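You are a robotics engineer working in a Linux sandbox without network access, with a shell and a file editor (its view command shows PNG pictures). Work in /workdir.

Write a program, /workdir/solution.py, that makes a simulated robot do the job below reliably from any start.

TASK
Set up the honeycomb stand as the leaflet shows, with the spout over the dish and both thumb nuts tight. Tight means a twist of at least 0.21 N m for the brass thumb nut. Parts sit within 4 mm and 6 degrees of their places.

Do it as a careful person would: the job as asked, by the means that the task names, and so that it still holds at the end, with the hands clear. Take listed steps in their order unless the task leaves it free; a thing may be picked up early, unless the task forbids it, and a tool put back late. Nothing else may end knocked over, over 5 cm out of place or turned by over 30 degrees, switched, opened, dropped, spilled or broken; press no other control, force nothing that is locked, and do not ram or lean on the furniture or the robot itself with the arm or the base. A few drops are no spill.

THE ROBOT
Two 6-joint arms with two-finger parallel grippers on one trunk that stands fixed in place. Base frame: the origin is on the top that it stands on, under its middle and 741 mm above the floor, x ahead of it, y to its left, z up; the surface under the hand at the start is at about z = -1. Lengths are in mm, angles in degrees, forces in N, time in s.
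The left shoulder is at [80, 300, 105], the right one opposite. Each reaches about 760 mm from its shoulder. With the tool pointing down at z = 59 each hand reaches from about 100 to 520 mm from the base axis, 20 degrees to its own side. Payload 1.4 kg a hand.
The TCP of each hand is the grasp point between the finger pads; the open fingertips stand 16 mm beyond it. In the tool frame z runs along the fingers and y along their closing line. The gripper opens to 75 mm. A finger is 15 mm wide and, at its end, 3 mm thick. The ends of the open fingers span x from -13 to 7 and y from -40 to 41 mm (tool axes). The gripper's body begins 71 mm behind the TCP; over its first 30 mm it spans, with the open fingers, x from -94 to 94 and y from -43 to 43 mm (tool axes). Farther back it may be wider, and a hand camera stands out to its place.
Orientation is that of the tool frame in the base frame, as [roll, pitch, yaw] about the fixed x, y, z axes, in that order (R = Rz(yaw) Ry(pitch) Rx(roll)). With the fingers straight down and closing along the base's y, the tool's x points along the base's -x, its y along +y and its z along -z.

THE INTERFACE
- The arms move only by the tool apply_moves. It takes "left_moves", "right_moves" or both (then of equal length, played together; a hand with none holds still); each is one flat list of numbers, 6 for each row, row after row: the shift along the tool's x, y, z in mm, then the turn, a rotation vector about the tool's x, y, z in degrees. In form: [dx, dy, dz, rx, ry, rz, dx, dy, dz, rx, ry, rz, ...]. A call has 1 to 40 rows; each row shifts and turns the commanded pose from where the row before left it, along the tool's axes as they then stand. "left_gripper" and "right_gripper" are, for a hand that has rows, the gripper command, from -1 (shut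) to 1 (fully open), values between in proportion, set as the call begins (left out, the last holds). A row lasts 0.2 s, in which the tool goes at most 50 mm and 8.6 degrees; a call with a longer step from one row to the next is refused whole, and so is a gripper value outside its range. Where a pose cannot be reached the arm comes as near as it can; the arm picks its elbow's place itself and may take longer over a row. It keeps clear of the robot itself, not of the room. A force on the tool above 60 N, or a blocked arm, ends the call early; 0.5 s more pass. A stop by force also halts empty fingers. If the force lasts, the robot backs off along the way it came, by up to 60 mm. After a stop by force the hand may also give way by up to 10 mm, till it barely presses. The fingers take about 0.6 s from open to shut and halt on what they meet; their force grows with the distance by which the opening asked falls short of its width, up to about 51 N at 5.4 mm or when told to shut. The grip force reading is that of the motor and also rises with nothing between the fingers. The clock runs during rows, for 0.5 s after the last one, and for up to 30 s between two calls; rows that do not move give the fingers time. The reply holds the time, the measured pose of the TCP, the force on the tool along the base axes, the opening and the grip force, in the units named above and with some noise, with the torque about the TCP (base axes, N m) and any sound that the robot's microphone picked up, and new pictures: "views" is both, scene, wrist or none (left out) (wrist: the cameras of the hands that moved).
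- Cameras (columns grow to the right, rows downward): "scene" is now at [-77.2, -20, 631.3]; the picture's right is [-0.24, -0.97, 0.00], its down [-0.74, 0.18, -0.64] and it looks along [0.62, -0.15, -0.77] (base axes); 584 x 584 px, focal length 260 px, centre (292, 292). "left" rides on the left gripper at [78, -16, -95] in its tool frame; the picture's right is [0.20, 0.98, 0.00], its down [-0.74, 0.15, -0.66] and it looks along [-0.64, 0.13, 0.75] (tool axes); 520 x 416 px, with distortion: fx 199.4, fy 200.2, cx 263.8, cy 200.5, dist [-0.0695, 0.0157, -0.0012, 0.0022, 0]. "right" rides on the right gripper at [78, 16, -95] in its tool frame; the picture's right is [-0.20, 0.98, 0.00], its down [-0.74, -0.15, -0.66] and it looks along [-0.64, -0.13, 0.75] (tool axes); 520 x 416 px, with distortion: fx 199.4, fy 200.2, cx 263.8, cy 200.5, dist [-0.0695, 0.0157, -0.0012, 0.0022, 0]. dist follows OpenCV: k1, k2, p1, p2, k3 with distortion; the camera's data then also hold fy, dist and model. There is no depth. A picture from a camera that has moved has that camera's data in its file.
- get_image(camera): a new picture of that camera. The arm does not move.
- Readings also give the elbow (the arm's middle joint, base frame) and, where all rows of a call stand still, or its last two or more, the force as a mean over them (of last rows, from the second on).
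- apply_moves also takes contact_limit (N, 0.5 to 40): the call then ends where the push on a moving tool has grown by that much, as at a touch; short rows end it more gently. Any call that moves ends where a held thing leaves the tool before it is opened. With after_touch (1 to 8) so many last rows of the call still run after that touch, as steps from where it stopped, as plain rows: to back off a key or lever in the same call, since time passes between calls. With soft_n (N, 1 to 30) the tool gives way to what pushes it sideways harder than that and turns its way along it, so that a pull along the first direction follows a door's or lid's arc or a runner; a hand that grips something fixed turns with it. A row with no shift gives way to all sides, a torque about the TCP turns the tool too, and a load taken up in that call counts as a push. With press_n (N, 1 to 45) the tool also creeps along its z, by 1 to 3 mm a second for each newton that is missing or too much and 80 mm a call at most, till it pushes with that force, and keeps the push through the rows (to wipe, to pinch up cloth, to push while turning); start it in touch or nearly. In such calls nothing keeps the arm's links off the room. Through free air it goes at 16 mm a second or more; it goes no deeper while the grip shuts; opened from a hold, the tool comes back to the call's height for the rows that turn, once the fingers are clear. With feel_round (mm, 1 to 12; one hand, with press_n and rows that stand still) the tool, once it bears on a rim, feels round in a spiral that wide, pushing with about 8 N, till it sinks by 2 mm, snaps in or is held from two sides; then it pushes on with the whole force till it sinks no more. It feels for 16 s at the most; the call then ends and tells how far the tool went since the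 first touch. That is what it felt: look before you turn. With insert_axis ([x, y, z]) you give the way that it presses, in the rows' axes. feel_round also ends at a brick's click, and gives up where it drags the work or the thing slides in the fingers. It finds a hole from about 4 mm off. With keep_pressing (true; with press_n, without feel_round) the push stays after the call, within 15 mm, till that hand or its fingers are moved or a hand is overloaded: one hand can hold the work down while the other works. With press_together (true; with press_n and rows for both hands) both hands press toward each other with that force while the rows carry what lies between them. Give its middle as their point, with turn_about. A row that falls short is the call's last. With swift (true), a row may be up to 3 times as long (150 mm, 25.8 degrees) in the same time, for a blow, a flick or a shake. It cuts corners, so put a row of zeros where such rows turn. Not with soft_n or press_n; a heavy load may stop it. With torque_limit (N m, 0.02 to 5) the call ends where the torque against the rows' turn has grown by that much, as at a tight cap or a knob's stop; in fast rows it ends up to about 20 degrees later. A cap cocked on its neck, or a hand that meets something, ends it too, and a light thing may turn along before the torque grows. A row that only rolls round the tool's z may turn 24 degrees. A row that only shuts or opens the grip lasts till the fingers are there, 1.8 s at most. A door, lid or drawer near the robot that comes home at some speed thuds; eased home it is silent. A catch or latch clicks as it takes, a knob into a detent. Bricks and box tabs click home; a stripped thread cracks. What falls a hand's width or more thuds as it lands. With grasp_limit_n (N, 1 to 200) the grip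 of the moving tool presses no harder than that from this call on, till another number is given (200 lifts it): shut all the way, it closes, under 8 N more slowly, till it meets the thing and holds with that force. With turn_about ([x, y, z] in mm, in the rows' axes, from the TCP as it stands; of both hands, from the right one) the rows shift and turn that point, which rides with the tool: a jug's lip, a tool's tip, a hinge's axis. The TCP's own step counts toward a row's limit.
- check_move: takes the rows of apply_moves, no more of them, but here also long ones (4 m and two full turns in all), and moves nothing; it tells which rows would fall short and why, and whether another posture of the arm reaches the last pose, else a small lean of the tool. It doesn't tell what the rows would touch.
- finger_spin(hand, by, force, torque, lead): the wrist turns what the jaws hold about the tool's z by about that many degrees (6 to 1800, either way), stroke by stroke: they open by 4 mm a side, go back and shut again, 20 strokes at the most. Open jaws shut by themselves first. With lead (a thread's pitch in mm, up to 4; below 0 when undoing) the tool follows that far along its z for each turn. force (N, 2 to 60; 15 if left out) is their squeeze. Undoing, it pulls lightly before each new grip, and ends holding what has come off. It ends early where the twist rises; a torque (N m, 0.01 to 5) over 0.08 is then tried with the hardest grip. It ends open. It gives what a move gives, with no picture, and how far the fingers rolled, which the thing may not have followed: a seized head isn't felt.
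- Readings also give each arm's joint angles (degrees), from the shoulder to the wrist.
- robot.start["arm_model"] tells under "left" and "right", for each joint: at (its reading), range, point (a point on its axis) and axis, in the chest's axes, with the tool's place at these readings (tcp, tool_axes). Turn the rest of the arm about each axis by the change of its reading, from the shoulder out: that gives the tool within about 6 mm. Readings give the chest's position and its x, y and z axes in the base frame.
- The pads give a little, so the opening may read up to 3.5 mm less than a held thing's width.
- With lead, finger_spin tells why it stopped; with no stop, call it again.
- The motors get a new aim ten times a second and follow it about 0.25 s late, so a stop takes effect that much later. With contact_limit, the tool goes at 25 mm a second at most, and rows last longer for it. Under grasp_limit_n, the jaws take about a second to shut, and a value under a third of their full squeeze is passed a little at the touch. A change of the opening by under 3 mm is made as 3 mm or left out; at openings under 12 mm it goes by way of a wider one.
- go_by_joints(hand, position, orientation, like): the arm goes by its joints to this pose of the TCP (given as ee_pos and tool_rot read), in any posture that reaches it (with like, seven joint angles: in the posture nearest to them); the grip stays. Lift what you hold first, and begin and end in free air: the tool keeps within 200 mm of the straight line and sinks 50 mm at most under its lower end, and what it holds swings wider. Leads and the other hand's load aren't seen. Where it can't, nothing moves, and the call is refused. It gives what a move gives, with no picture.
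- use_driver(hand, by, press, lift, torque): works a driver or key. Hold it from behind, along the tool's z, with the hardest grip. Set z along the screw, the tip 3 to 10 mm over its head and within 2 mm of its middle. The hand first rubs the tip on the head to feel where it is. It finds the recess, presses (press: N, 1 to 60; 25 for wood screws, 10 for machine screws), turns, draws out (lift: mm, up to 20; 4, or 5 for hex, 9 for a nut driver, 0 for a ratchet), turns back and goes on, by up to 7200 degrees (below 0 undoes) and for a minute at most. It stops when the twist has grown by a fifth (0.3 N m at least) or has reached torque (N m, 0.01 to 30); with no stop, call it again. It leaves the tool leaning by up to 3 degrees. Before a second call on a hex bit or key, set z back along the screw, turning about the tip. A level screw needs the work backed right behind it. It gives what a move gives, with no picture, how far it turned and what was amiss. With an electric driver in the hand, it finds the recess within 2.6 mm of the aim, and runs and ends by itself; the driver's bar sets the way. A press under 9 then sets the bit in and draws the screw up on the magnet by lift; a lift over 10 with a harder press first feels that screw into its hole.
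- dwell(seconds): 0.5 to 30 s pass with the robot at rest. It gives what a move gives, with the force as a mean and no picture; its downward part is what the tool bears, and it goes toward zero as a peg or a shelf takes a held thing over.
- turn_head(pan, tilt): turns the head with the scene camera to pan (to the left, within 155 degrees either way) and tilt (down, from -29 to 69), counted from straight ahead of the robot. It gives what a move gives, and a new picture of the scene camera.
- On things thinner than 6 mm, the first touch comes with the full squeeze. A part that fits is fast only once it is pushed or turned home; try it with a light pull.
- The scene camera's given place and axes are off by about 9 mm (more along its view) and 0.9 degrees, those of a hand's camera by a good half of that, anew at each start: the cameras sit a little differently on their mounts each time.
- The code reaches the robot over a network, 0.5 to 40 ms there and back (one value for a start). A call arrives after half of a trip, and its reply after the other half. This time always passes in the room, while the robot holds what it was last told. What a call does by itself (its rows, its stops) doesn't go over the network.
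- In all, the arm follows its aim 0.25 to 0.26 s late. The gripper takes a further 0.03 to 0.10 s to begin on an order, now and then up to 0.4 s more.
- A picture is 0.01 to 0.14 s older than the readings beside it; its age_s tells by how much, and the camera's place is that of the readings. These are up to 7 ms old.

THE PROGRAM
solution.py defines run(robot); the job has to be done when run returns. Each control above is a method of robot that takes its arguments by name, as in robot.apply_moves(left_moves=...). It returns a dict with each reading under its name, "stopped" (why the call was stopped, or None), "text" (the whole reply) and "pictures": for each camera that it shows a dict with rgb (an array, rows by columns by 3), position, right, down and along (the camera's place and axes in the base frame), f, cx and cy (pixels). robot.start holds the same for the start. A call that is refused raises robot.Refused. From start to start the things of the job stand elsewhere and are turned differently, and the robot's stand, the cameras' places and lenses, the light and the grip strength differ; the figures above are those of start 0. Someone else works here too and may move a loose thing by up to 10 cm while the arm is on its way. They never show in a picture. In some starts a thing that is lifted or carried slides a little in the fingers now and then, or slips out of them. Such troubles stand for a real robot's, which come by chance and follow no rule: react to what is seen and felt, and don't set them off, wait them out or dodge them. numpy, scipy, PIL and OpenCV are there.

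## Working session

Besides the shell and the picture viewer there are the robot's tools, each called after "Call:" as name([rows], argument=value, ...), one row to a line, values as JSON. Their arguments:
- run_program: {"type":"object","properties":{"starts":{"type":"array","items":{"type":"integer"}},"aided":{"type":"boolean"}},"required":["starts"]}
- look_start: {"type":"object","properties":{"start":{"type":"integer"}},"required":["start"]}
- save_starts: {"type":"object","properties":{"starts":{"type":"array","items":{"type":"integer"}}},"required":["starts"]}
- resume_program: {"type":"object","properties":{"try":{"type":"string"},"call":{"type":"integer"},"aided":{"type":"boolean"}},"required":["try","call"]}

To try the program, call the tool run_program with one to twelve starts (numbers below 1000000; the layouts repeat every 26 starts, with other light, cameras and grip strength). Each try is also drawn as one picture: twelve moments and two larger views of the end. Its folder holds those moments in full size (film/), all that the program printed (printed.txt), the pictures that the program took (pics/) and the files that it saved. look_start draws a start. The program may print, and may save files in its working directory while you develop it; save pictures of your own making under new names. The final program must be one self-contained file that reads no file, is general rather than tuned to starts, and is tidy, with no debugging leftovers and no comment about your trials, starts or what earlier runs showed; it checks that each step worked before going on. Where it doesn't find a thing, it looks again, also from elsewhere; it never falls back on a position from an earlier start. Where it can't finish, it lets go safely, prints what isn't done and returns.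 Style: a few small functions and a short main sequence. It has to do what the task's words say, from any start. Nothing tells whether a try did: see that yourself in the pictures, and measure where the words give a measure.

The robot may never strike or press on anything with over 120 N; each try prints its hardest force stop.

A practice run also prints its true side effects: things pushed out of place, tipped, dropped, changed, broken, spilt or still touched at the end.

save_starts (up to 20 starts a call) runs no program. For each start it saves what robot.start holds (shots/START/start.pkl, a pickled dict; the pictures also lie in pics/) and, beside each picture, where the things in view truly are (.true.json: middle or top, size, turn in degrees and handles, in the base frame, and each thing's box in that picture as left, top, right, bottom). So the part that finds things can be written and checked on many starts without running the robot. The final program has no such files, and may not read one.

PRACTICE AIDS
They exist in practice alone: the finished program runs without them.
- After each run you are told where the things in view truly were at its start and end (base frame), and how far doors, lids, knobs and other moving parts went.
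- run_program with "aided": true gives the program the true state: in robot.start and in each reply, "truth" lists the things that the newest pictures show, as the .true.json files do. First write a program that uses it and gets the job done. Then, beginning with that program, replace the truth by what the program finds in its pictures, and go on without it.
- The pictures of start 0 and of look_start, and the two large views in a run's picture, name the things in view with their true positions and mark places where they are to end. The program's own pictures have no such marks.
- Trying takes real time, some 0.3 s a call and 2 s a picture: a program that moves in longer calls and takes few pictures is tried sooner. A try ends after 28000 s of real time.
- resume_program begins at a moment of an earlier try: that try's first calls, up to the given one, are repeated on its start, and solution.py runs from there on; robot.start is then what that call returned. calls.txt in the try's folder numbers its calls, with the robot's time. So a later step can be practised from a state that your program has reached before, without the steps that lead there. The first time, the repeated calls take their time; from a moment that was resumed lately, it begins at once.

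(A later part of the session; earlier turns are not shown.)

```bash
cd /workdir && ls && wc -l src/* && cat src/10_geometry.py src/20_parts.py
```

```text
__pycache__
bak
dev
pics
runs
shots
solution.py
src
start0
tmp
  186 src/10_geometry.py
  157 src/20_parts.py
  162 src/30_arms.py
  329 src/40_vision.py
  119 src/45_room.py
  231 src/50_planning.py
  180 src/60_handling.py
  268 src/70_assembly.py
 1632 total
"""Sets up the honeycomb stand: dish, posts, gutter, comb frame, top bar and thumb nuts.

The robot calibrates its arms and cameras on what it sees, finds the parts by their edges, plans
grasps and paths on box models, and steers each part home with both hand cameras.
Lengths are in mm, angles in degrees. Poses are 4 x 4 matrices in a frame with the table at z = 0.
"""
import contextlib
import copy
import functools
import itertools

import cv2
import numpy as np
from scipy import fft
from scipy.ndimage import gaussian_filter
from scipy.spatial.distance import cdist
from scipy.spatial.transform import Rotation

cv2.setNumThreads(1)
RNG = np.random.default_rng(0)
X, Y, Z = np.eye(3)


class Trouble(Exception):
    """A step did not work."""


class NoWay(Trouble):
    """No move was found, and none was made."""


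def best_of(rated):
    """Of tuples that begin with a score, the rest of the one with the highest."""
    return max(rated, key=lambda entry: entry[0])[1:]


# ---------------------------------------------------------------- poses

def pose(shift=(0, 0, 0), turn=(0, 0, 0)):
    """Poses from shifts and rotation vectors; both may be stacked."""
    shift, turn = np.broadcast_arrays(np.asarray(shift, float), np.radians(turn))
    T = np.zeros(shift.shape[:-1] + (4, 4))
    T[..., :3, :3] = Rotation.from_rotvec(turn.reshape(-1, 3).copy()).as_matrix().reshape(T.shape[:-2] + (3, 3))
    T[..., :3, 3], T[..., 3, 3] = shift, 1
    return T


def euler(shift, roll_pitch_yaw):
    return pose(shift, Rotation.from_euler("xyz", roll_pitch_yaw, True).as_rotvec(degrees=True))


def shifted(axis, by):
    return pose(np.multiply.outer(by, axis))


def turned(axis, by):
    return pose(turn=np.multiply.outer(by, axis))


def inv(T):
    out = np.zeros_like(T)
    out[..., :3, :3] = np.swapaxes(T[..., :3, :3], -1, -2)
    out[..., :3, 3:], out[..., 3, 3] = -out[..., :3, :3] @ T[..., :3, 3:], 1
    return out


def apply(T, points):
    return np.asarray(points) @ np.swapaxes(T[..., :3, :3], -1, -2) + (T[..., None, :3, 3] if T.ndim > 2 else T[:3, 3])


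def twist(T):
    """Shift and rotation vector of one pose."""
    return np.r_[T[:3, 3], Rotation.from_matrix(T[:3, :3]).as_rotvec(degrees=True)]


def screws(T):
    """Columns: how the room's origin moves and turns (radians) per mm and per degree along the axes of T."""
    spin = np.radians(T[:3, :3])
    return np.block([[T[:3, :3], np.cross(T[:3, 3], spin.T).T], [0 * spin, spin]])


def norm(v):
    return np.sqrt(np.einsum("...i,...i", v, v))


def unit(v):
    return v / (norm(v)[..., None] + 1e-12)


def line(A, B, mm, degrees=4):
    """Poses from just after A to B in even steps."""
    d = twist(inv(A) @ B)
    n = int(max(norm(d[:3]) / mm, norm(d[3:]) / degrees)) + 1
    share = np.arange(1, n + 1)[:, None] / n
    return A @ pose(share * d[:3], share * d[3:])


# ---------------------------------------------------------------- kinematics

SIDE = {"left": 1, "right": -1}
LINKS = np.array([(60, 0, 64), (20, 0, 41), (0, 0, 264), (245, 0, 60), (74, 0, 0), (0, 0, 0)], float)
AXES = [2, 1, 1, 1, 2, 0]
RANGE = np.array([(-145, 145), (-70, 115), (-70, 85), (-88, 88), (-80, 80), (-118, 118)], float)
FLANGE = pose((166.25, 0, -44), (0, 90, 0))
MASSES = np.array([0.1, 1.24, 0.85, 0.46, 0.35, 0.5])
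MASS_CENTRES = np.array([(0, 0, 20), (0, 0, 132), (120, 0, 55), (50, 0, 20), (30, 0, 0), (85, 0, -10)], float)
GIVE = np.array([0, 0.06, 0.07, 0.25, 0.9, 0.8])  # degrees per N m that the motors don't see


def frames(hand, q):
    """Frames of the six links and the tool for (stacked) joint angles."""
    q = np.radians(q)
    T, out = shifted(Y, 300 * SIDE[hand]), []
    for k, (link, axis) in enumerate(zip(LINKS, AXES)):
        S = np.tile(np.eye(4), q.shape[:-1] + (1, 1))
        a, b = (axis + 1) % 3, (axis + 2) % 3
        S[..., a, a] = S[..., b, b] = np.cos(q[..., k])
        S[..., b, a], S[..., a, b], S[..., :3, 3] = np.sin(q[..., k]), -np.sin(q[..., k]), link
        T = T @ S
        out.append(T)
    return np.stack(out + [T @ FLANGE], -3)


def angles(hand, T):
    """Joint angles for (stacked) tool poses; out of reach, the elbow leaves its range."""
    W = T @ inv(FLANGE)
    x, y, z = np.moveaxis(W[..., :3, 3] - (60, 300 * SIDE[hand], 105), -1, 0)
    swing = np.arctan2(y, x)
    c, s = np.cos(swing)[..., None], np.sin(swing)[..., None]
    ahead, across = c * W[..., 0, :3] + s * W[..., 1, :3], c * W[..., 1, :3] - s * W[..., 0, :3]
    pitch = np.arctan2(-W[..., 2, 0], ahead[..., 0])
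    r, z = np.hypot(x, y) - 20 - 74 * np.cos(pitch), z + 74 * np.sin(pitch)
    upper, fore, far = 264, np.hypot(245, 60), np.hypot(r, z)
    shoulder = np.arctan2(r, z) - np.arccos(np.clip((upper ** 2 + far ** 2 - fore ** 2) / (2 * upper * far), -1, 1))
    slope = np.arctan2(upper * np.cos(shoulder) - z, r - upper * np.sin(shoulder)) + np.arctan2(60, 245)
    return np.degrees(np.stack([swing, shoulder, slope - shoulder, pitch - slope,
                                np.arcsin(np.clip(across[..., 0], -1, 1)),
                                np.arctan2(-across[..., 2], across[..., 1])], -1))


def joint_screws(F):
    return np.transpose([screws(F[k])[:, 3 + axis] for k, axis in enumerate(AXES)])


def leeway(q):
    """Degrees to the nearest joint limit, or to where the wrist gets too near the first joint's axis."""
    upper, fore, hand = np.moveaxis(np.radians(np.cumsum(q[..., 1:4], -1)), -1, 0)
    out = 20 + 264 * np.sin(upper) + 245 * np.cos(fore) + 60 * np.sin(fore) + 74 * np.cos(hand)
    return np.minimum(np.minimum(q - RANGE[:, 0], RANGE[:, 1] - q).min(-1), (out - 60) / 6)


def sag(q):
    """How far each joint gives under the arm's weight."""
    F = frames("left", q)[..., :6, :3, :]
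    centres = np.einsum("...kij,kj->...ki", F[..., :3], MASS_CENTRES) + F[..., 3]
    beyond = np.triu(np.ones((6, 6))) * MASSES
    lever = beyond @ centres - beyond.sum(1)[:, None] * F[..., 3]
    axes = np.einsum("...kij,kj->...ki", F[..., :3], np.eye(3)[AXES])
    return GIVE * 9.81e-3 * (lever[..., 0] * axes[..., 1] - lever[..., 1] * axes[..., 0])


def beads(*chains):
    """Overlapping spheres (x, y, z, radius) along chains of such spheres."""
    out = []
    for chain in chains:
        chain = np.array(chain, float)
        out.append(chain[:1])
        for a, b in zip(chain, chain[1:]):
            out.append(np.linspace(a, b, int(norm((b - a)[:3]) / max(0.65 * (a[3] + b[3]), 10)) + 2)[1:])
    return np.vstack(out)


FINGER = beads([(4, 2, 13, 3), (-5, 12, -57, 13), (-82, 13, -59, 13), (-38, 9, -32, 9), (-1, 2, 11, 3)],
               [(-18, 9, -28, 9)])
PALM = beads(*[[(-1, y, -75, 12), (-83, y, -75, 12)] for y in (-28, 0, 28)],
             [(-44, 0, -105, 31), (-44, 0, -185, 34)], [(-82, 0, -97, 14)])
CAMERA = beads([(-8, -5, -122, 7), (66, -15, -114, 7)], [(89, -18, -109, 19)])
LIMBS = {0: beads([(15, 0, 41, 56)]), 1: beads([(0, 0, 60, 48), (0, 0, 264, 50)]),
         2: beads([(245, 0, 60, 48), (25, 0, 40, 62)]), 3: beads([(40, 0, 40, 34), (74, 0, 65, 44)])}


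def hand_spheres(hand, opening):
    """Centres and radii of the hand in its tool frame, for (stacked) openings."""
    spheres = np.vstack([FINGER, FINGER * (1, -1, 1, 1), PALM, CAMERA * (1, SIDE[hand], 1, 1)])
    share = np.repeat((0.5, -0.5, 0), (len(FINGER), len(FINGER), len(PALM) + len(CAMERA)))
    return spheres[:, :3] + np.multiply.outer(opening, np.outer(share, Y)), spheres[:, 3]
# ---------------------------------------------------------------- the parts

def box(x0, x1, y0, y1, z0, z1, T=np.eye(4)):
    """A solid as its pose and its half sizes."""
    return T @ pose(((x0 + x1) / 2, (y0 + y1) / 2, (z0 + z1) / 2)), np.abs([x1 - x0, y1 - y0, z1 - z0]) / 2


def drum(r, z0, z1, y=0):
    return [box(-0.92 * r, 0.92 * r, -0.38 * r, 0.38 * r, z0, z1, pose(y * Y, a * Z)) for a in (0, 45, 90, 135)]


def edges(*corners, bulge=(0, 0)):
    """Samples (point, step, bulge) along a polyline. A bulge makes it the outline of a round body."""
    out = []
    for a, b in zip(np.array(corners, float), np.array(corners[1:], float)):
        n = int(norm(b - a) / 2.5) + 1
        share = (np.arange(n)[:, None] + 0.5) / n
        out.append(np.c_[a + share * (b - a), np.tile((b - a) / n, (n, 1)), np.interp(share, (0, 1), bulge)])
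    return out


def loop(outline, z):
    return edges(*[(x, y, z) for x, y in outline + outline[:1]])


def prism(outline, z0, z1):
    return loop(outline, z0) + loop(outline, z1) + [edges((x, y, z0), (x, y, z1))[0] for x, y in outline]


def rectangle(a, b, x=0, y=0):
    return [(x - a, y - b), (x + a, y - b), (x + a, y + b), (x - a, y + b)]


def circle(r, x=0, y=0):
    return [(x + r * np.cos(a), y + r * np.sin(a)) for a in np.linspace(0, 2 * np.pi, int(r) + 9)[1:]]


def flanks(x, z0, z1, r0, r1):
    return edges((x, 0, z0), (x, 0, z1), bulge=(r0, r1)) + edges((x, 0, z1), (x, 0, z0), bulge=(r1, r0))


class Shape:
    """Solids, visible edges, tint (warm, light, dark), the turn about z that leaves it the same,
    its other resting turns, where it can be pinched (centre, closing line, width), and its weight."""

    def __init__(self, name, solids, lines, tint, period=360, tumbles=(), pinches=(), weight=0):
        self.name, self.tint, self.period, self.pinches, self.weight = name, np.float32(tint), period, pinches, weight
        self.solids, self.halves = map(np.array, zip(*solids))
        self.edges = np.vstack(lines)
        self.corners = apply(self.solids, self.halves[:, None] * list(itertools.product((-1, 1), repeat=3)))
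        self.centre = (self.corners.min((0, 1)) + self.corners.max((0, 1))) / 2
        self.radius = norm(self.corners - self.centre).max()
        points = np.vstack([apply(T, list(itertools.product(*[np.linspace(-h, h, int(h / 11) + 2) for h in half])))
                            for T, half in solids])
        self.points = points[np.unique(points // 12, axis=0, return_index=True)[1]]
        turns = pose(turn=[(0, 0, 0), *tumbles]) @ pose(-self.centre)
        self.rests, self.ways = [self.grounded(T) for T in turns], turned(Z, np.arange(0, 360, period or 15))

    def grounded(self, T):
        return shifted(Z, -apply(T, self.corners)[..., 2].min()) @ T

    def settled(self, T):
        """The pose in which it comes to rest when it is let go over the table, tipped about its x axis at most."""
        rest = max(self.rests, key=lambda R: R[2, :3] @ T[2, :3])
        return pose(apply(T, self.centre) * (1, 1, 0), np.degrees(np.arctan2(T[1, 0], T[0, 0])) * Z) @ rest


BOTH, NOWHERE = (1, -1), shifted(Z, -1000)
WARM, LIGHT, DARK = np.eye(3)
BASE = Shape("base", [box(-150, 150, -79, 79, 0, 28)] + drum(31, 28, 34, -42),
             prism(rectangle(150, 79), 0, 28) + loop(circle(31, y=-42), 34) + loop(circle(27, y=-42), 34)
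             + loop(rectangle(11.4, 23.4, 110, 29), 28) + loop(rectangle(11.4, 23.4, -110, 29), 28), WARM)
DISH = Shape("dish", drum(29, 24, 34) + drum(26, 0, 24),
             loop(circle(30), 34) + loop(circle(27), 34) + loop(circle(26), 0) + flanks(0, 0, 34, 26, 30),
             LIGHT - WARM, 0, [180 * X],
             [((28 * x, 28 * y, 28), (x, y, 0), 3) for x, y in circle(1)] + [((0, 0, 28), (x, y, 0), 59) for x, y in circle(1)], 0.6)
POST = Shape("post", [box(-11, 3, -23, 23, 0, 190), box(-11, 11, -23, 23, 0, 66), box(-6.1, -1.9, -2.1, 2.1, 190, 209)]
             + [box(-11, 11, 13 * s, 23 * s, 0, 190) for s in BOTH],
             [edges((x, y, 2), (x, y, 190))[0] for x, y in rectangle(11, 23)] + loop(rectangle(11, 23), 2)
             + loop([(11, 15), (11, 23), (-11, 23), (-11, -23), (11, -23), (11, -15), (3, -15), (3, 15)], 190)
             + edges((11, 13, 186), (11, 13, 66), (11, -13, 66), (11, -13, 186)) + flanks(-4, 191, 209, 3, 3),
             WARM, 360, [90 * Y, -90 * Y, 90 * X, -90 * X],
             [((0, 0, z), Y, 46) for z in (60, 90, 120, 150, 178)] + [((0, 0, 52), X, 22)]
             + [((0, 13 * s, z), X, 22) for z in (90, 130, 175) for s in BOTH], 1.3)
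POST_TOP = copy.copy(POST)
POST_TOP.edges = POST.edges[(POST.edges[:, 2] > 189) & (np.abs(POST.edges[:, 1]) < 16)]
TRAY = [(10, -43), (94, 0), (94, 43), (-94, 43), (-94, 0), (-10, -43)]
GUTTER = Shape("gutter", [box(-94, 94, 41, 43, 0, 22), box(-94, 94, 0, 43, 0, 2)]
               + [solid for s in BOTH for solid in (
                   box(92 * s, 94 * s, 0, 43, 0, 22), box(92 * s, 106 * s, 9, 33, 0, 22),
                   box(-47, 47, 0, 2, 0, 22, pose((52 * s, -21.5, 0), 27.1 * s * Z)),
                   box(-47, 47, 0, 40, 0, 2, pose((52 * s, -21.5, 0), 27.1 * s * Z)))],
               edges(*[(x, y, 22) for x, y in TRAY]) + loop(TRAY, 2) + [edges((x, y, 2), (x, y, 22))[0] for x, y in TRAY]
               + edges(*[(x, y, 22) for x, y in ((9, -41.2), (92, 1.2), (92, 41), (-92, 41), (-92, 1.2), (-9, -41.2))])
               + prism(rectangle(6, 12, 100, 21), 0, 22) + prism(rectangle(6, 12, -100, 21), 0, 22),
               0.3 * LIGHT - WARM, 360, [180 * X, -90 * X],
               [((x, 42, 13), Y, 2) for x in (-70, -35, 0, 35, 70)]
               + [((x * s, 0.512 * x - 47, 13), (43 * s, -84, 0), 2) for x in (22, 45, 68) for s in BOTH], 1.8)
FRAME = Shape("comb frame", [box(-106, 106, -12, 12, 0, 100)],
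              prism(rectangle(106, 12), 0, 100) + edges((-98, 12, 10), (-98, 12, 90), (98, 12, 90), (98, 12, 10))
              + edges((-98, -12, 10), (-98, -12, 90), (98, -12, 90), (98, -12, 10)), WARM, 180, [0 * X, 90 * X],
              [((x, 0, 94), Y, 24) for x in range(-80, 81, 20)], 4.7)
BAR = Shape("top bar", [box(-127, 127, -18, 18, 0, 12)],
            prism(rectangle(127, 18), 0, 12) + [e for s in BOTH for z in (0, 12) for e in loop(circle(3.8, 114 * s), z)],
            WARM, 180, [90 * X],
            [((x, 0, 8), Y, 36) for x in range(-90, 91, 30)] + [((x, 6 * s, 6), Z, 12) for x in (-60, 0, 60) for s in BOTH], 0.7)
NUT = Shape("thumb nut", drum(14, 5, 16) + drum(8, 0, 5),
            [e for r, z in ((14, 16), (2.6, 16), (14, 5), (8, 0), (2.6, 0)) for e in loop(circle(r), z)]
            + flanks(0, 5, 16, 14, 14) + flanks(0, 0, 5, 8, 8),
            WARM, 0, [90 * X, 180 * X], [((0, 0, 10.5), X, 28), ((0, 0, 8), Z, 16)], 0.6)
CRADLE = Shape("comb holder", [box(-115, 115, -40, 40, 0, 22)], prism(rectangle(115, 40), 0, 22), DARK, 180)
BLOCK = Shape("post holder", [box(-75, 75, -40, 40, 0, 28)], prism(rectangle(75, 40), 0, 28), DARK, 180, [90 * X, 90 * Y])
LEAFLET = Shape("leaflet", [box(-210, 210, -4, 0, 0, 303, pose((0, y, 1), lean * X)) for y, lean in ((127, 29.2), (-169, -29.2))],
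                edges((-211, 127, 1), (211, 127, 1), (211, -21, 266), (-211, -21, 266), (-211, 127, 1)), LIGHT, 180)
PLATE = Shape("arm plate", [box(-40, 40, -104, 104, 0, 12)], prism(rectangle(40, 104), 0, 12), DARK)
CLARITY = {POST: 0.48, FRAME: 0.48, BAR: 0.46, GUTTER: 0.36, BASE: 0.33, DISH: 0.32, NUT: 0.3}  # the share of its edges that shows


class Unknown:
    """Six numbers that pictures can correct, and how far off they may be."""

    def __init__(self, *spread):
        self.value, self.mean, self.spread = np.zeros(6), np.zeros(6), np.repeat(spread, 6 // len(spread)).astype(float)

    def pose(self):
        return pose(self.value[:3], self.value[3:])


class Thing:
    """A part that lies in the room, or rides on an arm's tool or on another part."""

    def __init__(self, shape, T=NOWHERE):
        self.shape, self.weight, self.missing = shape, shape.weight, False
        self.put(T)

    def put(self, T, on=None, spread=(1, 1)):
        self.on, self.error = on, Unknown(*spread)
        self.pivot = pose(0 * Z if isinstance(on, Arm) else T[:3, 3] if on else apply(T, self.shape.centre))
        self.offset = inv(self.pivot) @ T

    def doubt(self, *spread):
        self.put(self.local(), self.on, spread)
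        return self

    def local(self):
        return self.pivot @ self.error.pose() @ self.offset

    def pose(self):
        return self.on.pose() @ self.local() if self.on else self.local()

    def middle(self):
        return apply(self.pose(), self.shape.centre)

    def chain(self, view):
        """Its pose when the view was taken, and how each unknown moves it."""
        under, moves = self.on.chain(view) if self.on else (np.eye(4), {})
        return under @ self.local(), {**moves, self.error: screws(under @ self.pivot @ self.error.pose())}
```

```bash
cd /workdir && cat src/30_arms.py src/40_vision.py
```

```text
# ---------------------------------------------------------------- the arms

MOUNT = {"left": euler((76.7, -15.6, -95), (-41.05, 0, 78.3)), "right": euler((76.7, 15.6, -95), (-41.05, 0, 101.7))}
MIRROR = {"left": 1, "right": np.array([-1, 1, 1, 1, -1, -1])}
PARKED, FAR_BACK = np.array([(65, 12, -42, 80, 0, 0), (130, 45, -64, 60, 0, 0)], float)
LEVERS = np.array([8, 8, 7, 4.5, 3.5, 2.5])  # about how many mm the hand moves per degree of each joint
STIFFNESS = np.radians([80, 80, 80, 10, 10, 10]) * 1000  # N mm per degree
GRAIN = np.repeat((0.1, 0.01), 3)  # the robot rounds its rows to this
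EMPTY = 0.8  # a narrower grip holds nothing
PLAY, SLACK = np.array([0.11, 0, 0, 0, 0, 0]), np.array([0.1, 0.06, 0.06, 0.1, 0.12, 0.15])


class Stance:
    """An arm's readings while it rests, and how far off they are in postures like this one."""

    def __init__(self, arm, q):
        self.arm, self.q, self.slack = arm, q, arm.slack

    def joints(self):
        q = self.q + self.arm.offsets.value + self.slack.value
        return q + sag(q)


class Arm:
    """One arm with its calibration. Joint angles are true ones, unless they are called read or aimed."""

    def __init__(self, room, hand):
        self.room, self.hand, self.seat = room, hand, pose((60, 300 * SIDE[hand], 0))
        self.foot, self.offsets = Unknown(10, 1.2), Unknown(0.1, 0.7, 0.7, 2.5, 2.5, 2.5)
        self.mount, self.slack = Unknown(3, 3, 5, 0.4, 0.4, 0.4), Unknown(*SLACK)
        self.aim = self.goal = self.reading(room.robot.start)
        self.command = frames(hand, self.aim)[6]
        self.stance, self.trim, self.mishaps = Stance(self, self.aim), np.zeros(6), []
        self.note(room.robot.start)

    @property
    def other(self):
        return next(arm for arm in self.room.arms if arm is not self)

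    @property
    def berth(self):
        return self.room.parking * MIRROR[self.hand]

    @property
    def load(self):
        return next((thing for thing in self.room.things if thing.on is self), None)

    def reading(self, reply):
        return angles(self.hand, euler(reply[self.hand + "_ee_pos"], reply[self.hand + "_tool_rot"]))

    def note(self, reply):
        self.read, self.opening = self.reading(reply), reply[self.hand + "_gripper_width"]
        self.stance = Stance(self, np.clip(self.stance.q, self.read - PLAY, self.read + PLAY))

    def stand(self):
        return self.seat @ self.foot.pose() @ inv(self.seat)

    def frames(self, q):
        return self.stand() @ frames(self.hand, q)

    def solve(self, T):
        return angles(self.hand, inv(self.stand()) @ T)

    def leeway(self, q):
        """Postures in which something went wrong count as close to a limit."""
        return np.min([leeway(q - self.offsets.value)] + [1.2 + norm((q - bad) * LEVERS) / 25 for bad in self.mishaps], 0)

    def pose(self):
        return self.frames(self.stance.joints())[6]

    def chain(self, view):
        """The tool's pose when the view was taken, and how each unknown moves it."""
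        stance = view.stances[self]
        F = self.frames(stance.joints())
        moves = joint_screws(F)
        return F[6], {self.foot: screws(self.seat @ self.foot.pose()), self.offsets: moves, stance.slack: moves}

    def spheres(self, q, opening, load=None):
        """Centres and radii: the load, the hand, then the links from the wrist back to the shoulder."""
        F = self.frames(q)
        bodies = [(6, apply(load.local(), load.shape.points), np.full(len(load.shape.points), 2))] if load else []
        bodies += [(6, *hand_spheres(self.hand, opening))] + [(k, LIMBS[k][:, :3], LIMBS[k][:, 3]) for k in (3, 2, 1, 0)]
        return (np.concatenate([apply(F[..., k, :, :], centres) for k, centres, _ in bodies], -2),
                np.concatenate([radii for _, _, radii in bodies]))

    def body(self, q=None, opening=None, load=None):
        """The spheres that the other arm must keep out of."""
        centres, radii = self.spheres(self.stance.joints() if q is None else q, opening or self.opening, load)
        return np.c_[centres, radii + 8]

    def strain(self, q):
        """How far the springy joints must be aimed beyond q for each newton that the load weighs."""
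        F, load = self.frames(q), self.load
        return np.degrees(np.r_[Z, np.cross(apply(F[6] @ load.local(), load.shape.centre), Z)] @ joint_screws(F)) / STIFFNESS

    def weigh(self):
        """Judges the load's weight from how far the joints give."""
        usual, strain = self.load.shape.weight, self.strain(self.goal)
        extra = strain @ (self.aim - self.read - usual * strain) / (strain @ strain + 3 / usual ** 2)
        self.load.weight = usual + np.clip(extra, -0.4 * usual, 0.4 * usual)

    def send(self, aims, opening=None, **options):
        """Aims at one set of joint angles per row."""
        self.room.busy = self
        if opening is not None:
            options[self.hand + "_gripper"] = float(np.clip(opening / 37.5 - 1, -1, 1))
        aims = np.vstack([self.aim, np.clip(aims, *(RANGE + (0.7, -0.7)).T)])
        sizes = [norm(step.reshape(2, 3)) / (47, 8.1) for step in steps(self.hand, aims)]
        aims = np.vstack([np.linspace(a, b, int(size.max()) + 2)[1:] for a, b, size in zip(aims, aims[1:], sizes)])
        for part in np.array_split(aims, (len(aims) + 39) // 40):
            rows, command = [], self.command
            for T in frames(self.hand, part)[:, 6]:
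                rows += ((twist(inv(command) @ T) / GRAIN).round() * GRAIN).tolist()
                command = command @ pose(rows[-6:-3], rows[-3:])
            reply = self.room.call("apply_moves", **{self.hand + "_moves": rows}, **options)
            self.aim, self.command = part[-1], command
            if reply["stopped"] or "out of reach" in reply["text"]:
                self.halt(reply)
                raise Trouble(reply["stopped"] or "out of reach")

    def halt(self, reply):
        """Aims the arm at where it stands, as its aim is not known after a call that ended early."""
        self.aim, self.command = self.read, frames(self.hand, self.read)[6]
        self.goal, self.trim = self.stance.joints(), np.zeros(6)
        with contextlib.suppress(Trouble):
            self.room.call("go_by_joints", hand=self.hand, position=reply[self.hand + "_ee_pos"],
                           orientation=reply[self.hand + "_tool_rot"], like=reply[self.hand + "_joint angles"])

    def play(self, path, opening=None, push=0, **options):
        """Moves through joint angles, bearing the load's weight less a push."""
        path, load = np.array(path), self.load
        aims = path - sag(path) - self.offsets.value + self.trim
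        if load:
            aims += [(load.weight - push) * self.strain(q) for q in path]
        self.goal = path[-1]
        self.send(aims, opening, **options)
        if load and self.opening < EMPTY:
            raise Trouble("it slipped out of the fingers")

    def anchor(self, share=0.7):
        """From now on, makes up for how far the arm has come to rest from its goal."""
        miss = np.clip(self.trim + share * (self.goal - self.stance.joints()), -2.5, 2.5) - self.trim
        self.trim, self.goal = self.trim + miss, self.goal - miss

    def glide(self, T, mm=8, **options):
        """Moves the tool in a straight line."""
        path = self.solve(line(self.frames(self.goal)[6], T, mm))
        if self.leeway(path).min() < -4:
            raise Trouble("out of reach")
        self.play(path, **options)


def steps(hand, q):
    """The rows that lead through joint angles."""
    T = frames(hand, q)[:, 6]
    return np.array([twist(step) for step in inv(T[:-1]) @ T[1:]])


def ramp(a, b, mm=40):
    """Joint angles that ease from a to b."""
    size = norm(steps("left", np.linspace(a, b, 9)).reshape(-1, 2, 3)).max(0) / (mm, mm / 5.5)
    return a + np.outer(0.5 - 0.5 * np.cos(np.linspace(0, np.pi, int(12.5 * size.max()) + 3)[1:]), b - a)
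# ---------------------------------------------------------------- seeing

POLE = beads([(-5, 0, 30, 52), (-5, 0, 75, 48)], [(-10, 0, 115, 24), (-140, 0, 480, 24)], [(-110, 0, 590, 95)])
OPPONENT = np.float32([(0.33, 0.34, 0.33), (0.7, 0, -0.7), (0.35, -0.7, 0.35)])


class View:
    """A picture with the arms' stances at that moment."""

    def __init__(self, picture, arms, arm=None, mount=None):
        self.arm, self.mount = arm, arm.mount if arm else mount
        self.stances, self.openings = {a: a.stance for a in arms}, {a: a.opening for a in arms}
        self.rgb = np.ascontiguousarray(picture["rgb"], np.uint8)
        self.image = cv2.GaussianBlur(np.float32(self.rgb) @ OPPONENT.T, (0, 0), 0.6)
        self.focal = np.array([picture["f"], picture.get("fy", picture["f"])])
        self.centre, self.dist = np.array([picture["cx"], picture["cy"]]) - 0.5, np.array(picture.get("dist", np.zeros(5)))
        self.given, self.slack = pose(picture["position"]), Unknown(0.5, 0.1)
        self.given[:3, :3] = Rotation.from_matrix(np.c_[picture["right"], picture["down"], picture["along"]]).as_matrix()

    def chain(self):
        """The camera's pose, and how each unknown moves it."""
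        if self.arm:
            tool, moves = self.arm.chain(self)
            C = tool @ MOUNT[self.arm.hand] @ self.mount.pose()
        else:
            C = self.given @ self.slack.pose() @ self.mount.pose()
            moves = {self.slack: screws(C)}
        return C, {**moves, self.mount: screws(C)}

    def project(self, points):
        """Pixels of points in the camera's frame, and which of them lie in the picture."""
        k1, k2, p1, p2 = map(float, self.dist[:4])
        depth = np.maximum(points[..., 2], 1)
        x, y = points[..., 0] / depth, points[..., 1] / depth
        r2 = np.minimum(x * x + y * y, 9)
        scale = 1 + r2 * (k1 + k2 * r2) + 2 * (p1 * y + p2 * x)
        u = (x * scale + p2 * r2) * float(self.focal[0]) + float(self.centre[0])
        v = (y * scale + p1 * r2) * float(self.focal[1]) + float(self.centre[1])
        inside = (depth > 20) & (r2 < 3.5) & (u > 3) & (v > 3) & (u < self.rgb.shape[1] - 4) & (v < self.rgb.shape[0] - 4)
        return np.stack([u, v], -1), inside

    def rays(self, pixels):
        flat = cv2.undistortPoints(((pixels - self.centre) / self.focal)[:, None], np.eye(3), self.dist)[:, 0]
        return unit(np.c_[flat, np.ones(len(flat))])

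    def blockers(self, things):
        """All that can hide something: solids and spheres."""
        spheres = [np.c_[a.spheres(s.joints(), self.openings[a])] for a, s in self.stances.items()]
        return [(t.chain(self)[0], t.shape) for t in things], np.vstack(spheres + [POLE])


def free_length(eye, rays, placed, spheres):
    """How far each ray from the eye gets."""
    to = spheres[:, :3] - eye
    along = rays @ to.T
    hit = (along ** 2 > norm(to) ** 2 - spheres[:, 3] ** 2) & (along > 30)
    length = np.where(hit, along - spheres[:, 3], 1e4).min(1, initial=1e4)
    for T, shape in placed:
        to = apply(T, shape.centre) - eye
        near = (rays @ to) ** 2 > to @ to - shape.radius ** 2
        if near.any():
            A = inv(T @ shape.solids)
            way = A[:, :3, :3] @ rays[near].T + 1e-9
            middle, half = -apply(A, eye[None]).transpose(0, 2, 1) / way, np.abs((shape.halves[..., None] - 0.3) / way)
            enter, leave = (middle - half).max(1), (middle + half).min(1)
            length[near] = np.minimum(length[near], np.where((leave > enter) & (enter > 0), enter, 1e4).min(0))
    return length


def outline(view, C, T, shape, blockers):
    """A part's visible edge samples, some pixels apart: points, pixels and the edges' directions in the picture."""
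    points, steps = apply(T, shape.edges[:, :3]), shape.edges[:, 3:6] @ T[:3, :3].T
    points += shape.edges[:, 6:] * unit(np.cross(steps, points - C[:3, 3]))
    (pixels, ahead), (inside, _) = view.project(apply(inv(C), np.array([points, points + steps])))
    keep = np.flatnonzero(np.diff(np.cumsum(norm(ahead - pixels) * inside) // 3.5, prepend=0))
    keep = keep[np.unique(pixels[keep] // 2.5 @ (1, 1000), return_index=True)[1]]
    sight = points[keep] - C[:3, 3]
    keep = keep[free_length(C[:3, 3], unit(sight), *blockers) > norm(sight) - 0.5]
    return points[keep], pixels[keep], unit(ahead - pixels)[keep]


def crossings(view, pixels, along, reach):
    """Offsets and strengths of the six clearest edges that run beside each sample."""
    across = along[:, ::-1] * (1, -1)
    offsets = np.arange(-reach - 2, reach + 2.1, 0.5)
    rows = [cv2.remap(view.image, np.float32((pixels + side * along)[:, None] + across[:, None] * offsets[:, None]),
                      None, cv2.INTER_CUBIC, borderMode=cv2.BORDER_REPLICATE) for side in (-1.5, 0, 1.5)]
    mean = sum(rows) / 3
    slope, skew = norm(mean[:, 2:] - mean[:, :-2]), norm(rows[2] - rows[0])[:, 2:-2] / 3
    a, b, c = slope[:, :-2], slope[:, 1:-1], slope[:, 2:]
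    clutter = cv2.blur(slope, (21, 1))[:, 1:-1]
    strength = ((b > a) & (b >= c)) * b ** 2 / (b ** 2 + (1.2 + 0.8 * clutter) ** 2 + (3 * skew) ** 2)
    place = offsets[2:-2] + np.clip(0.25 * (c - a) / np.maximum(2 * b - a - c, 1e-6), -0.5, 0.5)
    best = np.argsort(-strength, 1)[:, :6]
    return np.take_along_axis(place, best, 1), np.take_along_axis(strength, best, 1) ** 2


def columns(free, moves, against):
    """How the free unknowns, in units of their spread, move one body against another."""
    zero = np.zeros((6, 6))
    return np.hstack([(moves.get(u, zero) - against.get(u, zero)) * u.spread for u in free])


def edge_terms(views, things, scenery, free, loose):
    """For all visible samples: pixels per unknown, the edges found beside them, and whose samples they are."""
    terms = [(np.zeros((0, 6 * len(free))), np.zeros((0, 6)), np.zeros((0, 6)), np.zeros(0, int))]
    for view in views:
        (C, camera_moves), blockers = view.chain(), view.blockers({*scenery, *things})
        for k, thing in enumerate(things):
            T, moves = thing.chain(view)
            points, pixels, along = outline(view, C, T, thing.shape, blockers)
            if len(points):
                nudged = view.project(apply(inv(C), points[:, None] + 0.1 * np.eye(3)))[0]
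                push = 10 * np.einsum("nij,nj->ni", nudged - pixels[:, None], along[:, ::-1] * (1, -1))
                J = np.c_[push, np.cross(points, push)] @ columns(free, moves, camera_moves)
                reach = int(np.clip(2 * loose * norm(J).max(), 3, 24))
                terms.append((J, *crossings(view, pixels, along, reach), np.full(len(J), k)))
    return [np.concatenate(t) for t in zip(*terms)]


def align(J, offsets, strengths, H, g, starts):
    """Draws the samples onto the edges from many starts at once. Gives the best step and how well each sample fits."""
    steps = RNG.normal(size=(starts, len(g))) * np.linspace(0, 1.4, starts)[:, None] ** 0.5
    for blur in (3, 3, 2, 2, 1.4, 1.4, 1, 1, 0.7, 0.6, 0.6)[0 if starts > 1 else 5:]:
        miss = offsets - (steps @ J.T)[..., None]
        pull = strengths * np.exp(-0.5 * (miss / blur) ** 2)
        fit = pull.sum(-1)
        score = np.log(fit + 0.15).sum(1) + steps @ g - 0.5 * (steps @ H * steps).sum(1)
        order = np.argsort(-score)[:1 + len(steps) * (blur > 0.6) * 3 // 4]
        share = 0.6 / (fit[order] + 0.15) / blur ** 2
        ahead = (share * (pull * offsets).sum(-1)[order]) @ J + g
        steps = np.linalg.solve(J.T * (share * fit[order])[:, None] @ J + H, ahead[..., None])[..., 0]
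    return steps[0], np.minimum(fit[order[0]], 1)


def advance(free, step):
    for unknown, part in zip(free, step.reshape(-1, 6)):
        unknown.value = unknown.value + part * unknown.spread


def restore(free, values):
    for unknown, value in zip(free, values):
        unknown.value = value


def prior(free):
    return np.eye(6 * len(free)), -np.concatenate([(u.value - u.mean) / u.spread for u in free])


def slacks(views):
    return list(dict.fromkeys(u for v in views for u in [s.slack for s in v.stances.values()] + [v.slack] * (not v.arm)))


def fit(views, things, scenery, also=(), known=prior, rounds=(1, 0.3, 0)):
    """Corrects the things' poses, and other unknowns too. Gives for each thing its fit (1 is usual) and its sample count."""
    free = [t.error for t in things] + list(also)
    for loose in rounds:
        J, offsets, strengths, owner = edge_terms(views, things, scenery, free, loose)
        step, fits = align(J, offsets, strengths, *known(free), 1 + int(40 * loose ** 2))
        advance(free, step)
    counts = np.bincount(owner, minlength=len(things))
    return np.bincount(owner, fits, len(things)) / (counts + 3) / [CLARITY.get(t.shape, 0.42) for t in things], counts


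def grain(image):
    """The directions of a picture's edges, as complex numbers of twice their angle from the vertical."""
    slope = cv2.Sobel(image, -1, 0, 1, scale=1 / 8) + 1j * cv2.Sobel(image, -1, 1, 0, scale=1 / 8)
    doubled = -np.einsum("ijk,ijk->ij", slope, slope)
    return doubled / (np.abs(doubled) + 35)


def agreement(view, thing, scenery, errors):
    """For many errors of a thing's pose, roughly how well its edges run along those of the picture."""
    C, T = view.chain()[0], thing.chain(view)[0]
    points, _, along = (samples[::2] for samples in outline(view, C, T, thing.shape, view.blockers(scenery)))
    moves = inv(C) @ T @ inv(thing.local()) @ thing.pivot @ pose(errors[:, :3], errors[:, 3:]) @ thing.offset @ inv(T)
    pixels, inside = view.project(apply(np.float32(moves), np.float32(points)))
    u, v = np.int16(pixels * inside[..., None] + 0.5).transpose(2, 0, 1)
    sharp, blurred = (gaussian_filter(grain(view.image), blur) for blur in (2, 6))
    return (((sharp - 0.7 * blurred)[v, u] * inside) @ np.complex64(along @ (-1j, 1)) ** 2).real


def hop(views, thing, scenery, others=()):
    """Fits a thing from the likeliest starts farther off too. The fewer edges show, the better a far match must be."""
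    error, matches, caution = thing.error, [], 0
    errors = error.mean + (error.spread >= 2) * RNG.normal(0, error.spread * RNG.uniform(1, 5, (15000, 6)))
    scores = sum(agreement(view, thing, scenery, errors) for view in views)
    start, before = error.mean, [u.value for u in others]
    for _ in range(16):
        restore([error, *others], [error.mean, *before])
        (quality,), (count,) = fit(views, [thing], scenery, others)
        caution = caution or 1.6 / np.sqrt(count + 1)
        far = norm((error.value - start) / error.spread)
        matches.append((quality / (1 + far ** 2 / 4) ** caution, error.mean, error.value))
        error.mean = errors[scores.argmax()]
        scores[norm((errors - error.mean) / error.spread) < 1.2] = -np.inf
    error.mean, value = best_of(matches)
    restore([error, *others], [value, *before])


def landmarks(views):
    """Pairs of views with their rays to the same spots in the room."""
    sift, found, pairs = cv2.SIFT_create(900, contrastThreshold=0.02, enable_precise_upscale=True), [], []
    for view in views:
        spots, looks = sift.detectAndCompute(cv2.cvtColor(view.rgb, cv2.COLOR_RGB2GRAY), None)
        if len(spots) > 10:
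            rays, C = view.rays(np.array([s.pt for s in spots])), view.chain()[0]
            room = free_length(C[:3, 3], rays @ C[:3, :3].T, [], view.blockers([])[1] + (0, 0, 0, 5)) > 2000
            found.append((view, rays[room], unit(np.sqrt(looks[room]))))
    for (v, a, first), (w, b, second) in itertools.combinations(found, 2):
        if min(len(a), len(b)) > 10:
            apart = 1 - first @ second.T
            mate, two = apart.argmin(1), np.partition(apart, 1, axis=1)
            good = (two[:, 0] < 0.55 * two[:, 1]) & (apart.argmin(0)[mate] == np.arange(len(a)))
            if good.sum() > 7:
                pairs.append((v, w, a[good], b[mate[good]]))
    return pairs


def landmark_terms(pairs, free, tolerance):
    """Normal equations that make the rays of each landmark meet."""
    H, g = prior(free)
    chains = {view: view.chain() for view in {view for pair in pairs for view in pair[:2]}}
    for v, w, a, b in pairs:
        (A, first), (B, second) = chains[v], chains[w]
        a, b, t = a @ A[:3, :3].T, b @ B[:3, :3].T, (B - A)[:3, 3]
        scale = 200 / (np.hypot(norm(np.cross(t, a)), norm(np.cross(t, b))) + 1)
        normal = np.cross(a, b)
        miss, push = scale * (normal @ t), normal - np.outer(normal @ unit(t), unit(t))
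        J = scale[:, None] * np.c_[push, np.cross(B[:3, 3], push) + np.cross(b, np.cross(t, a))]
        weighted, S = 2 * J.T * (tolerance / (tolerance ** 2 + miss ** 2)) ** 2, columns(free, second, first)
        H, g = H + S.T @ (weighted @ J) @ S, g - S.T @ (weighted @ miss)
    return H, g


CELL = 4
GRID = np.stack(np.meshgrid(np.arange(-80, 944, CELL), np.arange(-864, 864, CELL), [0], indexing="ij"), -1)[:, :, 0]


def overheads(views, scenery):
    """Gives a function: for a height, the tints and edge directions that the views agree on over the table."""
    prepared = []
    for view in views:
        C, (rows, cols) = view.chain()[0], view.rgb.shape[:2]
        rays = view.rays(np.mgrid[0:rows:4, 0:cols:4][::-1].reshape(2, -1).T + 1.5) @ C[:3, :3].T
        length = free_length(C[:3, 3], rays, *view.blockers(scenery))
        ground = C[:3, 3] + rays * C[2, 3] / np.maximum(-rays[:, 2:], 1e-3)
        bare = (length > 2000) & (np.abs(ground[:, 0] - 300) < 260) & (np.abs(ground[:, 1]) < 560)
        if bare.sum() > 50:
            rgb = (view.rgb + 8.0) / (np.median(view.rgb[::4, ::4].reshape(-1, 3)[bare], 0) + 8)
            warm, light = np.clip(2 * np.log(rgb[..., 0] / rgb[..., 2]) - 0.25, 0, 1), np.log(rgb.mean(2))
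            tints = np.dstack([warm, np.clip(2.5 * light - 0.3, 0, 1) * (1 - warm), np.clip(-1.6 * light - 0.3, 0, 1) * (1 - warm)])
            depth = cv2.resize(cv2.erode(np.float32(length).reshape(view.rgb[::4, ::4].shape[:2]), None), (cols, rows),
                               interpolation=cv2.INTER_NEAREST)
            prepared.append((view, np.float32(inv(C)), np.float32(np.dstack([tints, depth]))))

    @functools.cache
    def overhead(z):
        tints, lines, count = 0, 0, 1.0
        for view, A, layers in prepared:
            points = apply(A, np.float32(GRID + z * Z))
            pixels, inside = view.project(points)
            layers, image = (cv2.remap(m, pixels, None, cv2.INTER_LINEAR, borderMode=cv2.BORDER_REPLICATE) for m in (layers, view.image))
            seen = inside & (layers[..., 3] > norm(points))
            tints, lines, count = tints + layers[..., :3] * seen[..., None], lines + seen * grain(image), count + seen
        return tints / count[..., None], lines / count
    return overhead


def candidates(shape, rest, overhead, count):
    """The likeliest poses of a shape that lies on the table in the given way, with their scores."""
    def stamp(points, values, blur):
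        template = np.zeros(GRID.shape[:2], np.complex64)
        np.add.at(template, tuple(np.rint(points[:, :2] / CELL).astype(int).T), values)
        return np.conj(fft.fft2(template)) * blur

    blur = np.float32(np.exp(-16 * (fft.fftfreq(len(GRID))[:, None] ** 2 + fft.fftfreq(GRID.shape[1]) ** 2)))
    top = apply(rest, shape.corners[0])[:, 2].max()
    points, steps = apply(rest, shape.edges[:, :3]), unit(shape.edges[:, 3:6]) @ rest[:3, :3].T
    rim = (np.abs(points[:, 2] - top) < 7) & (np.abs(steps[:, 2]) < 0.5)
    layers = [(fft.fft2(overhead(round(top))[1]), points[rim], (steps[rim, 0] + 1j * steps[rim, 1]) ** 2 / rim.sum(), 2)]
    flat = np.mgrid[-230:231:3, -130:131:3, 0:1].reshape(3, -1).T
    levels = np.arange(top, 10, -55)
    for z in levels:
        gap = box_gaps(flat + (z - 2) * Z, rest @ shape.solids, shape.halves)
        core, halo = gap < 1, (gap > 5) & (gap < 14)
        values = 0.6 * (core / core.sum() - 0.7 * halo / halo.sum()) / len(levels)
        layers.append((fft.fft2(overhead(round(z))[0] @ shape.tint), flat[core | halo], values[core | halo], 0))
    yaws = np.arange(0, max(shape.period, 1) if abs(rest[2, 2]) > 0.9 else 360, min(800 / norm(points[:, :2]).max(), 24))
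    scores = np.array([fft.ifft2(sum(spectrum * stamp(apply(turned(Z, yaw), at), values * np.exp(1j * spin * np.radians(yaw)), blur)
                                     for spectrum, at, values, spin in layers)).real for yaw in yaws], np.float32)
    for _ in range(count):
        k, i, j = np.unravel_index(scores.argmax(), scores.shape)
        yield scores[k, i, j], pose(GRID[i, j], yaws[k] * Z) @ rest
        scores[np.cos(np.radians(yaws - yaws[k])) > 0.7, max(i - 6, 0):i + 7, max(j - 6, 0):j + 7] = -1


def box_gaps(points, solids, halves):
    """Distance from each point to the nearest solid."""
    return norm(np.maximum(np.abs(apply(inv(solids), points)) - halves[:, None], 0)).min(0)


def overlaps(thing, others):
    core = apply(thing.pose(), 0.7 * thing.shape.edges[::5, :3] + 0.3 * thing.shape.centre)
    return any(box_gaps(core, o.pose() @ o.shape.solids, o.shape.halves).min() == 0 for o in others)


def lying(thing, mm, degrees):
    """Lets a fit shift the thing on its support and turn it about the vertical."""
    return thing.doubt(mm, mm, 0.05, 0.02, 0.02, degrees)


def search(thing, views, scenery):
    """Puts a thing where it matches the views best. A spot where it was missed counts less."""
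    shape, overhead, was = thing.shape, overheads(views, scenery), thing.middle()
    usual = shifted(Z, 6 * (shape is FRAME))
    guesses = [(1.3 * (score + 0.5), T) for score, T in candidates(shape, usual, overhead, 24 if shape is POST else 6)]
    guesses += [(score + 0.5, T) for rest in shape.rests[1:] for score, T in candidates(shape, rest, overhead, 4)]
    guesses += [(1.2 * max(odds for odds, _ in guesses), thing.pose())] * int(was[2] > 0)
    solid = [other for other in scenery if other is not thing.on and (other.shape, shape) != (CRADLE, FRAME)]
    matches = [(0, True, thing.pose())]
    for odds, T in guesses:
        trial = lying(Thing(shape, T), 4, min(900 / norm(np.ptp(apply(T, shape.points), axis=0)[:2]), 20))
        if not overlaps(trial, solid):
            quality, stayed = fit(views, [trial], scenery)[0][0], norm(trial.middle() - was) < 8
            matches.append((quality ** 2 * odds * (0.6 if thing.missing and stayed else 1), stayed, trial.pose()))
    stayed, T = best_of(matches)
    if not (stayed and thing.on):
        thing.put(T)
```

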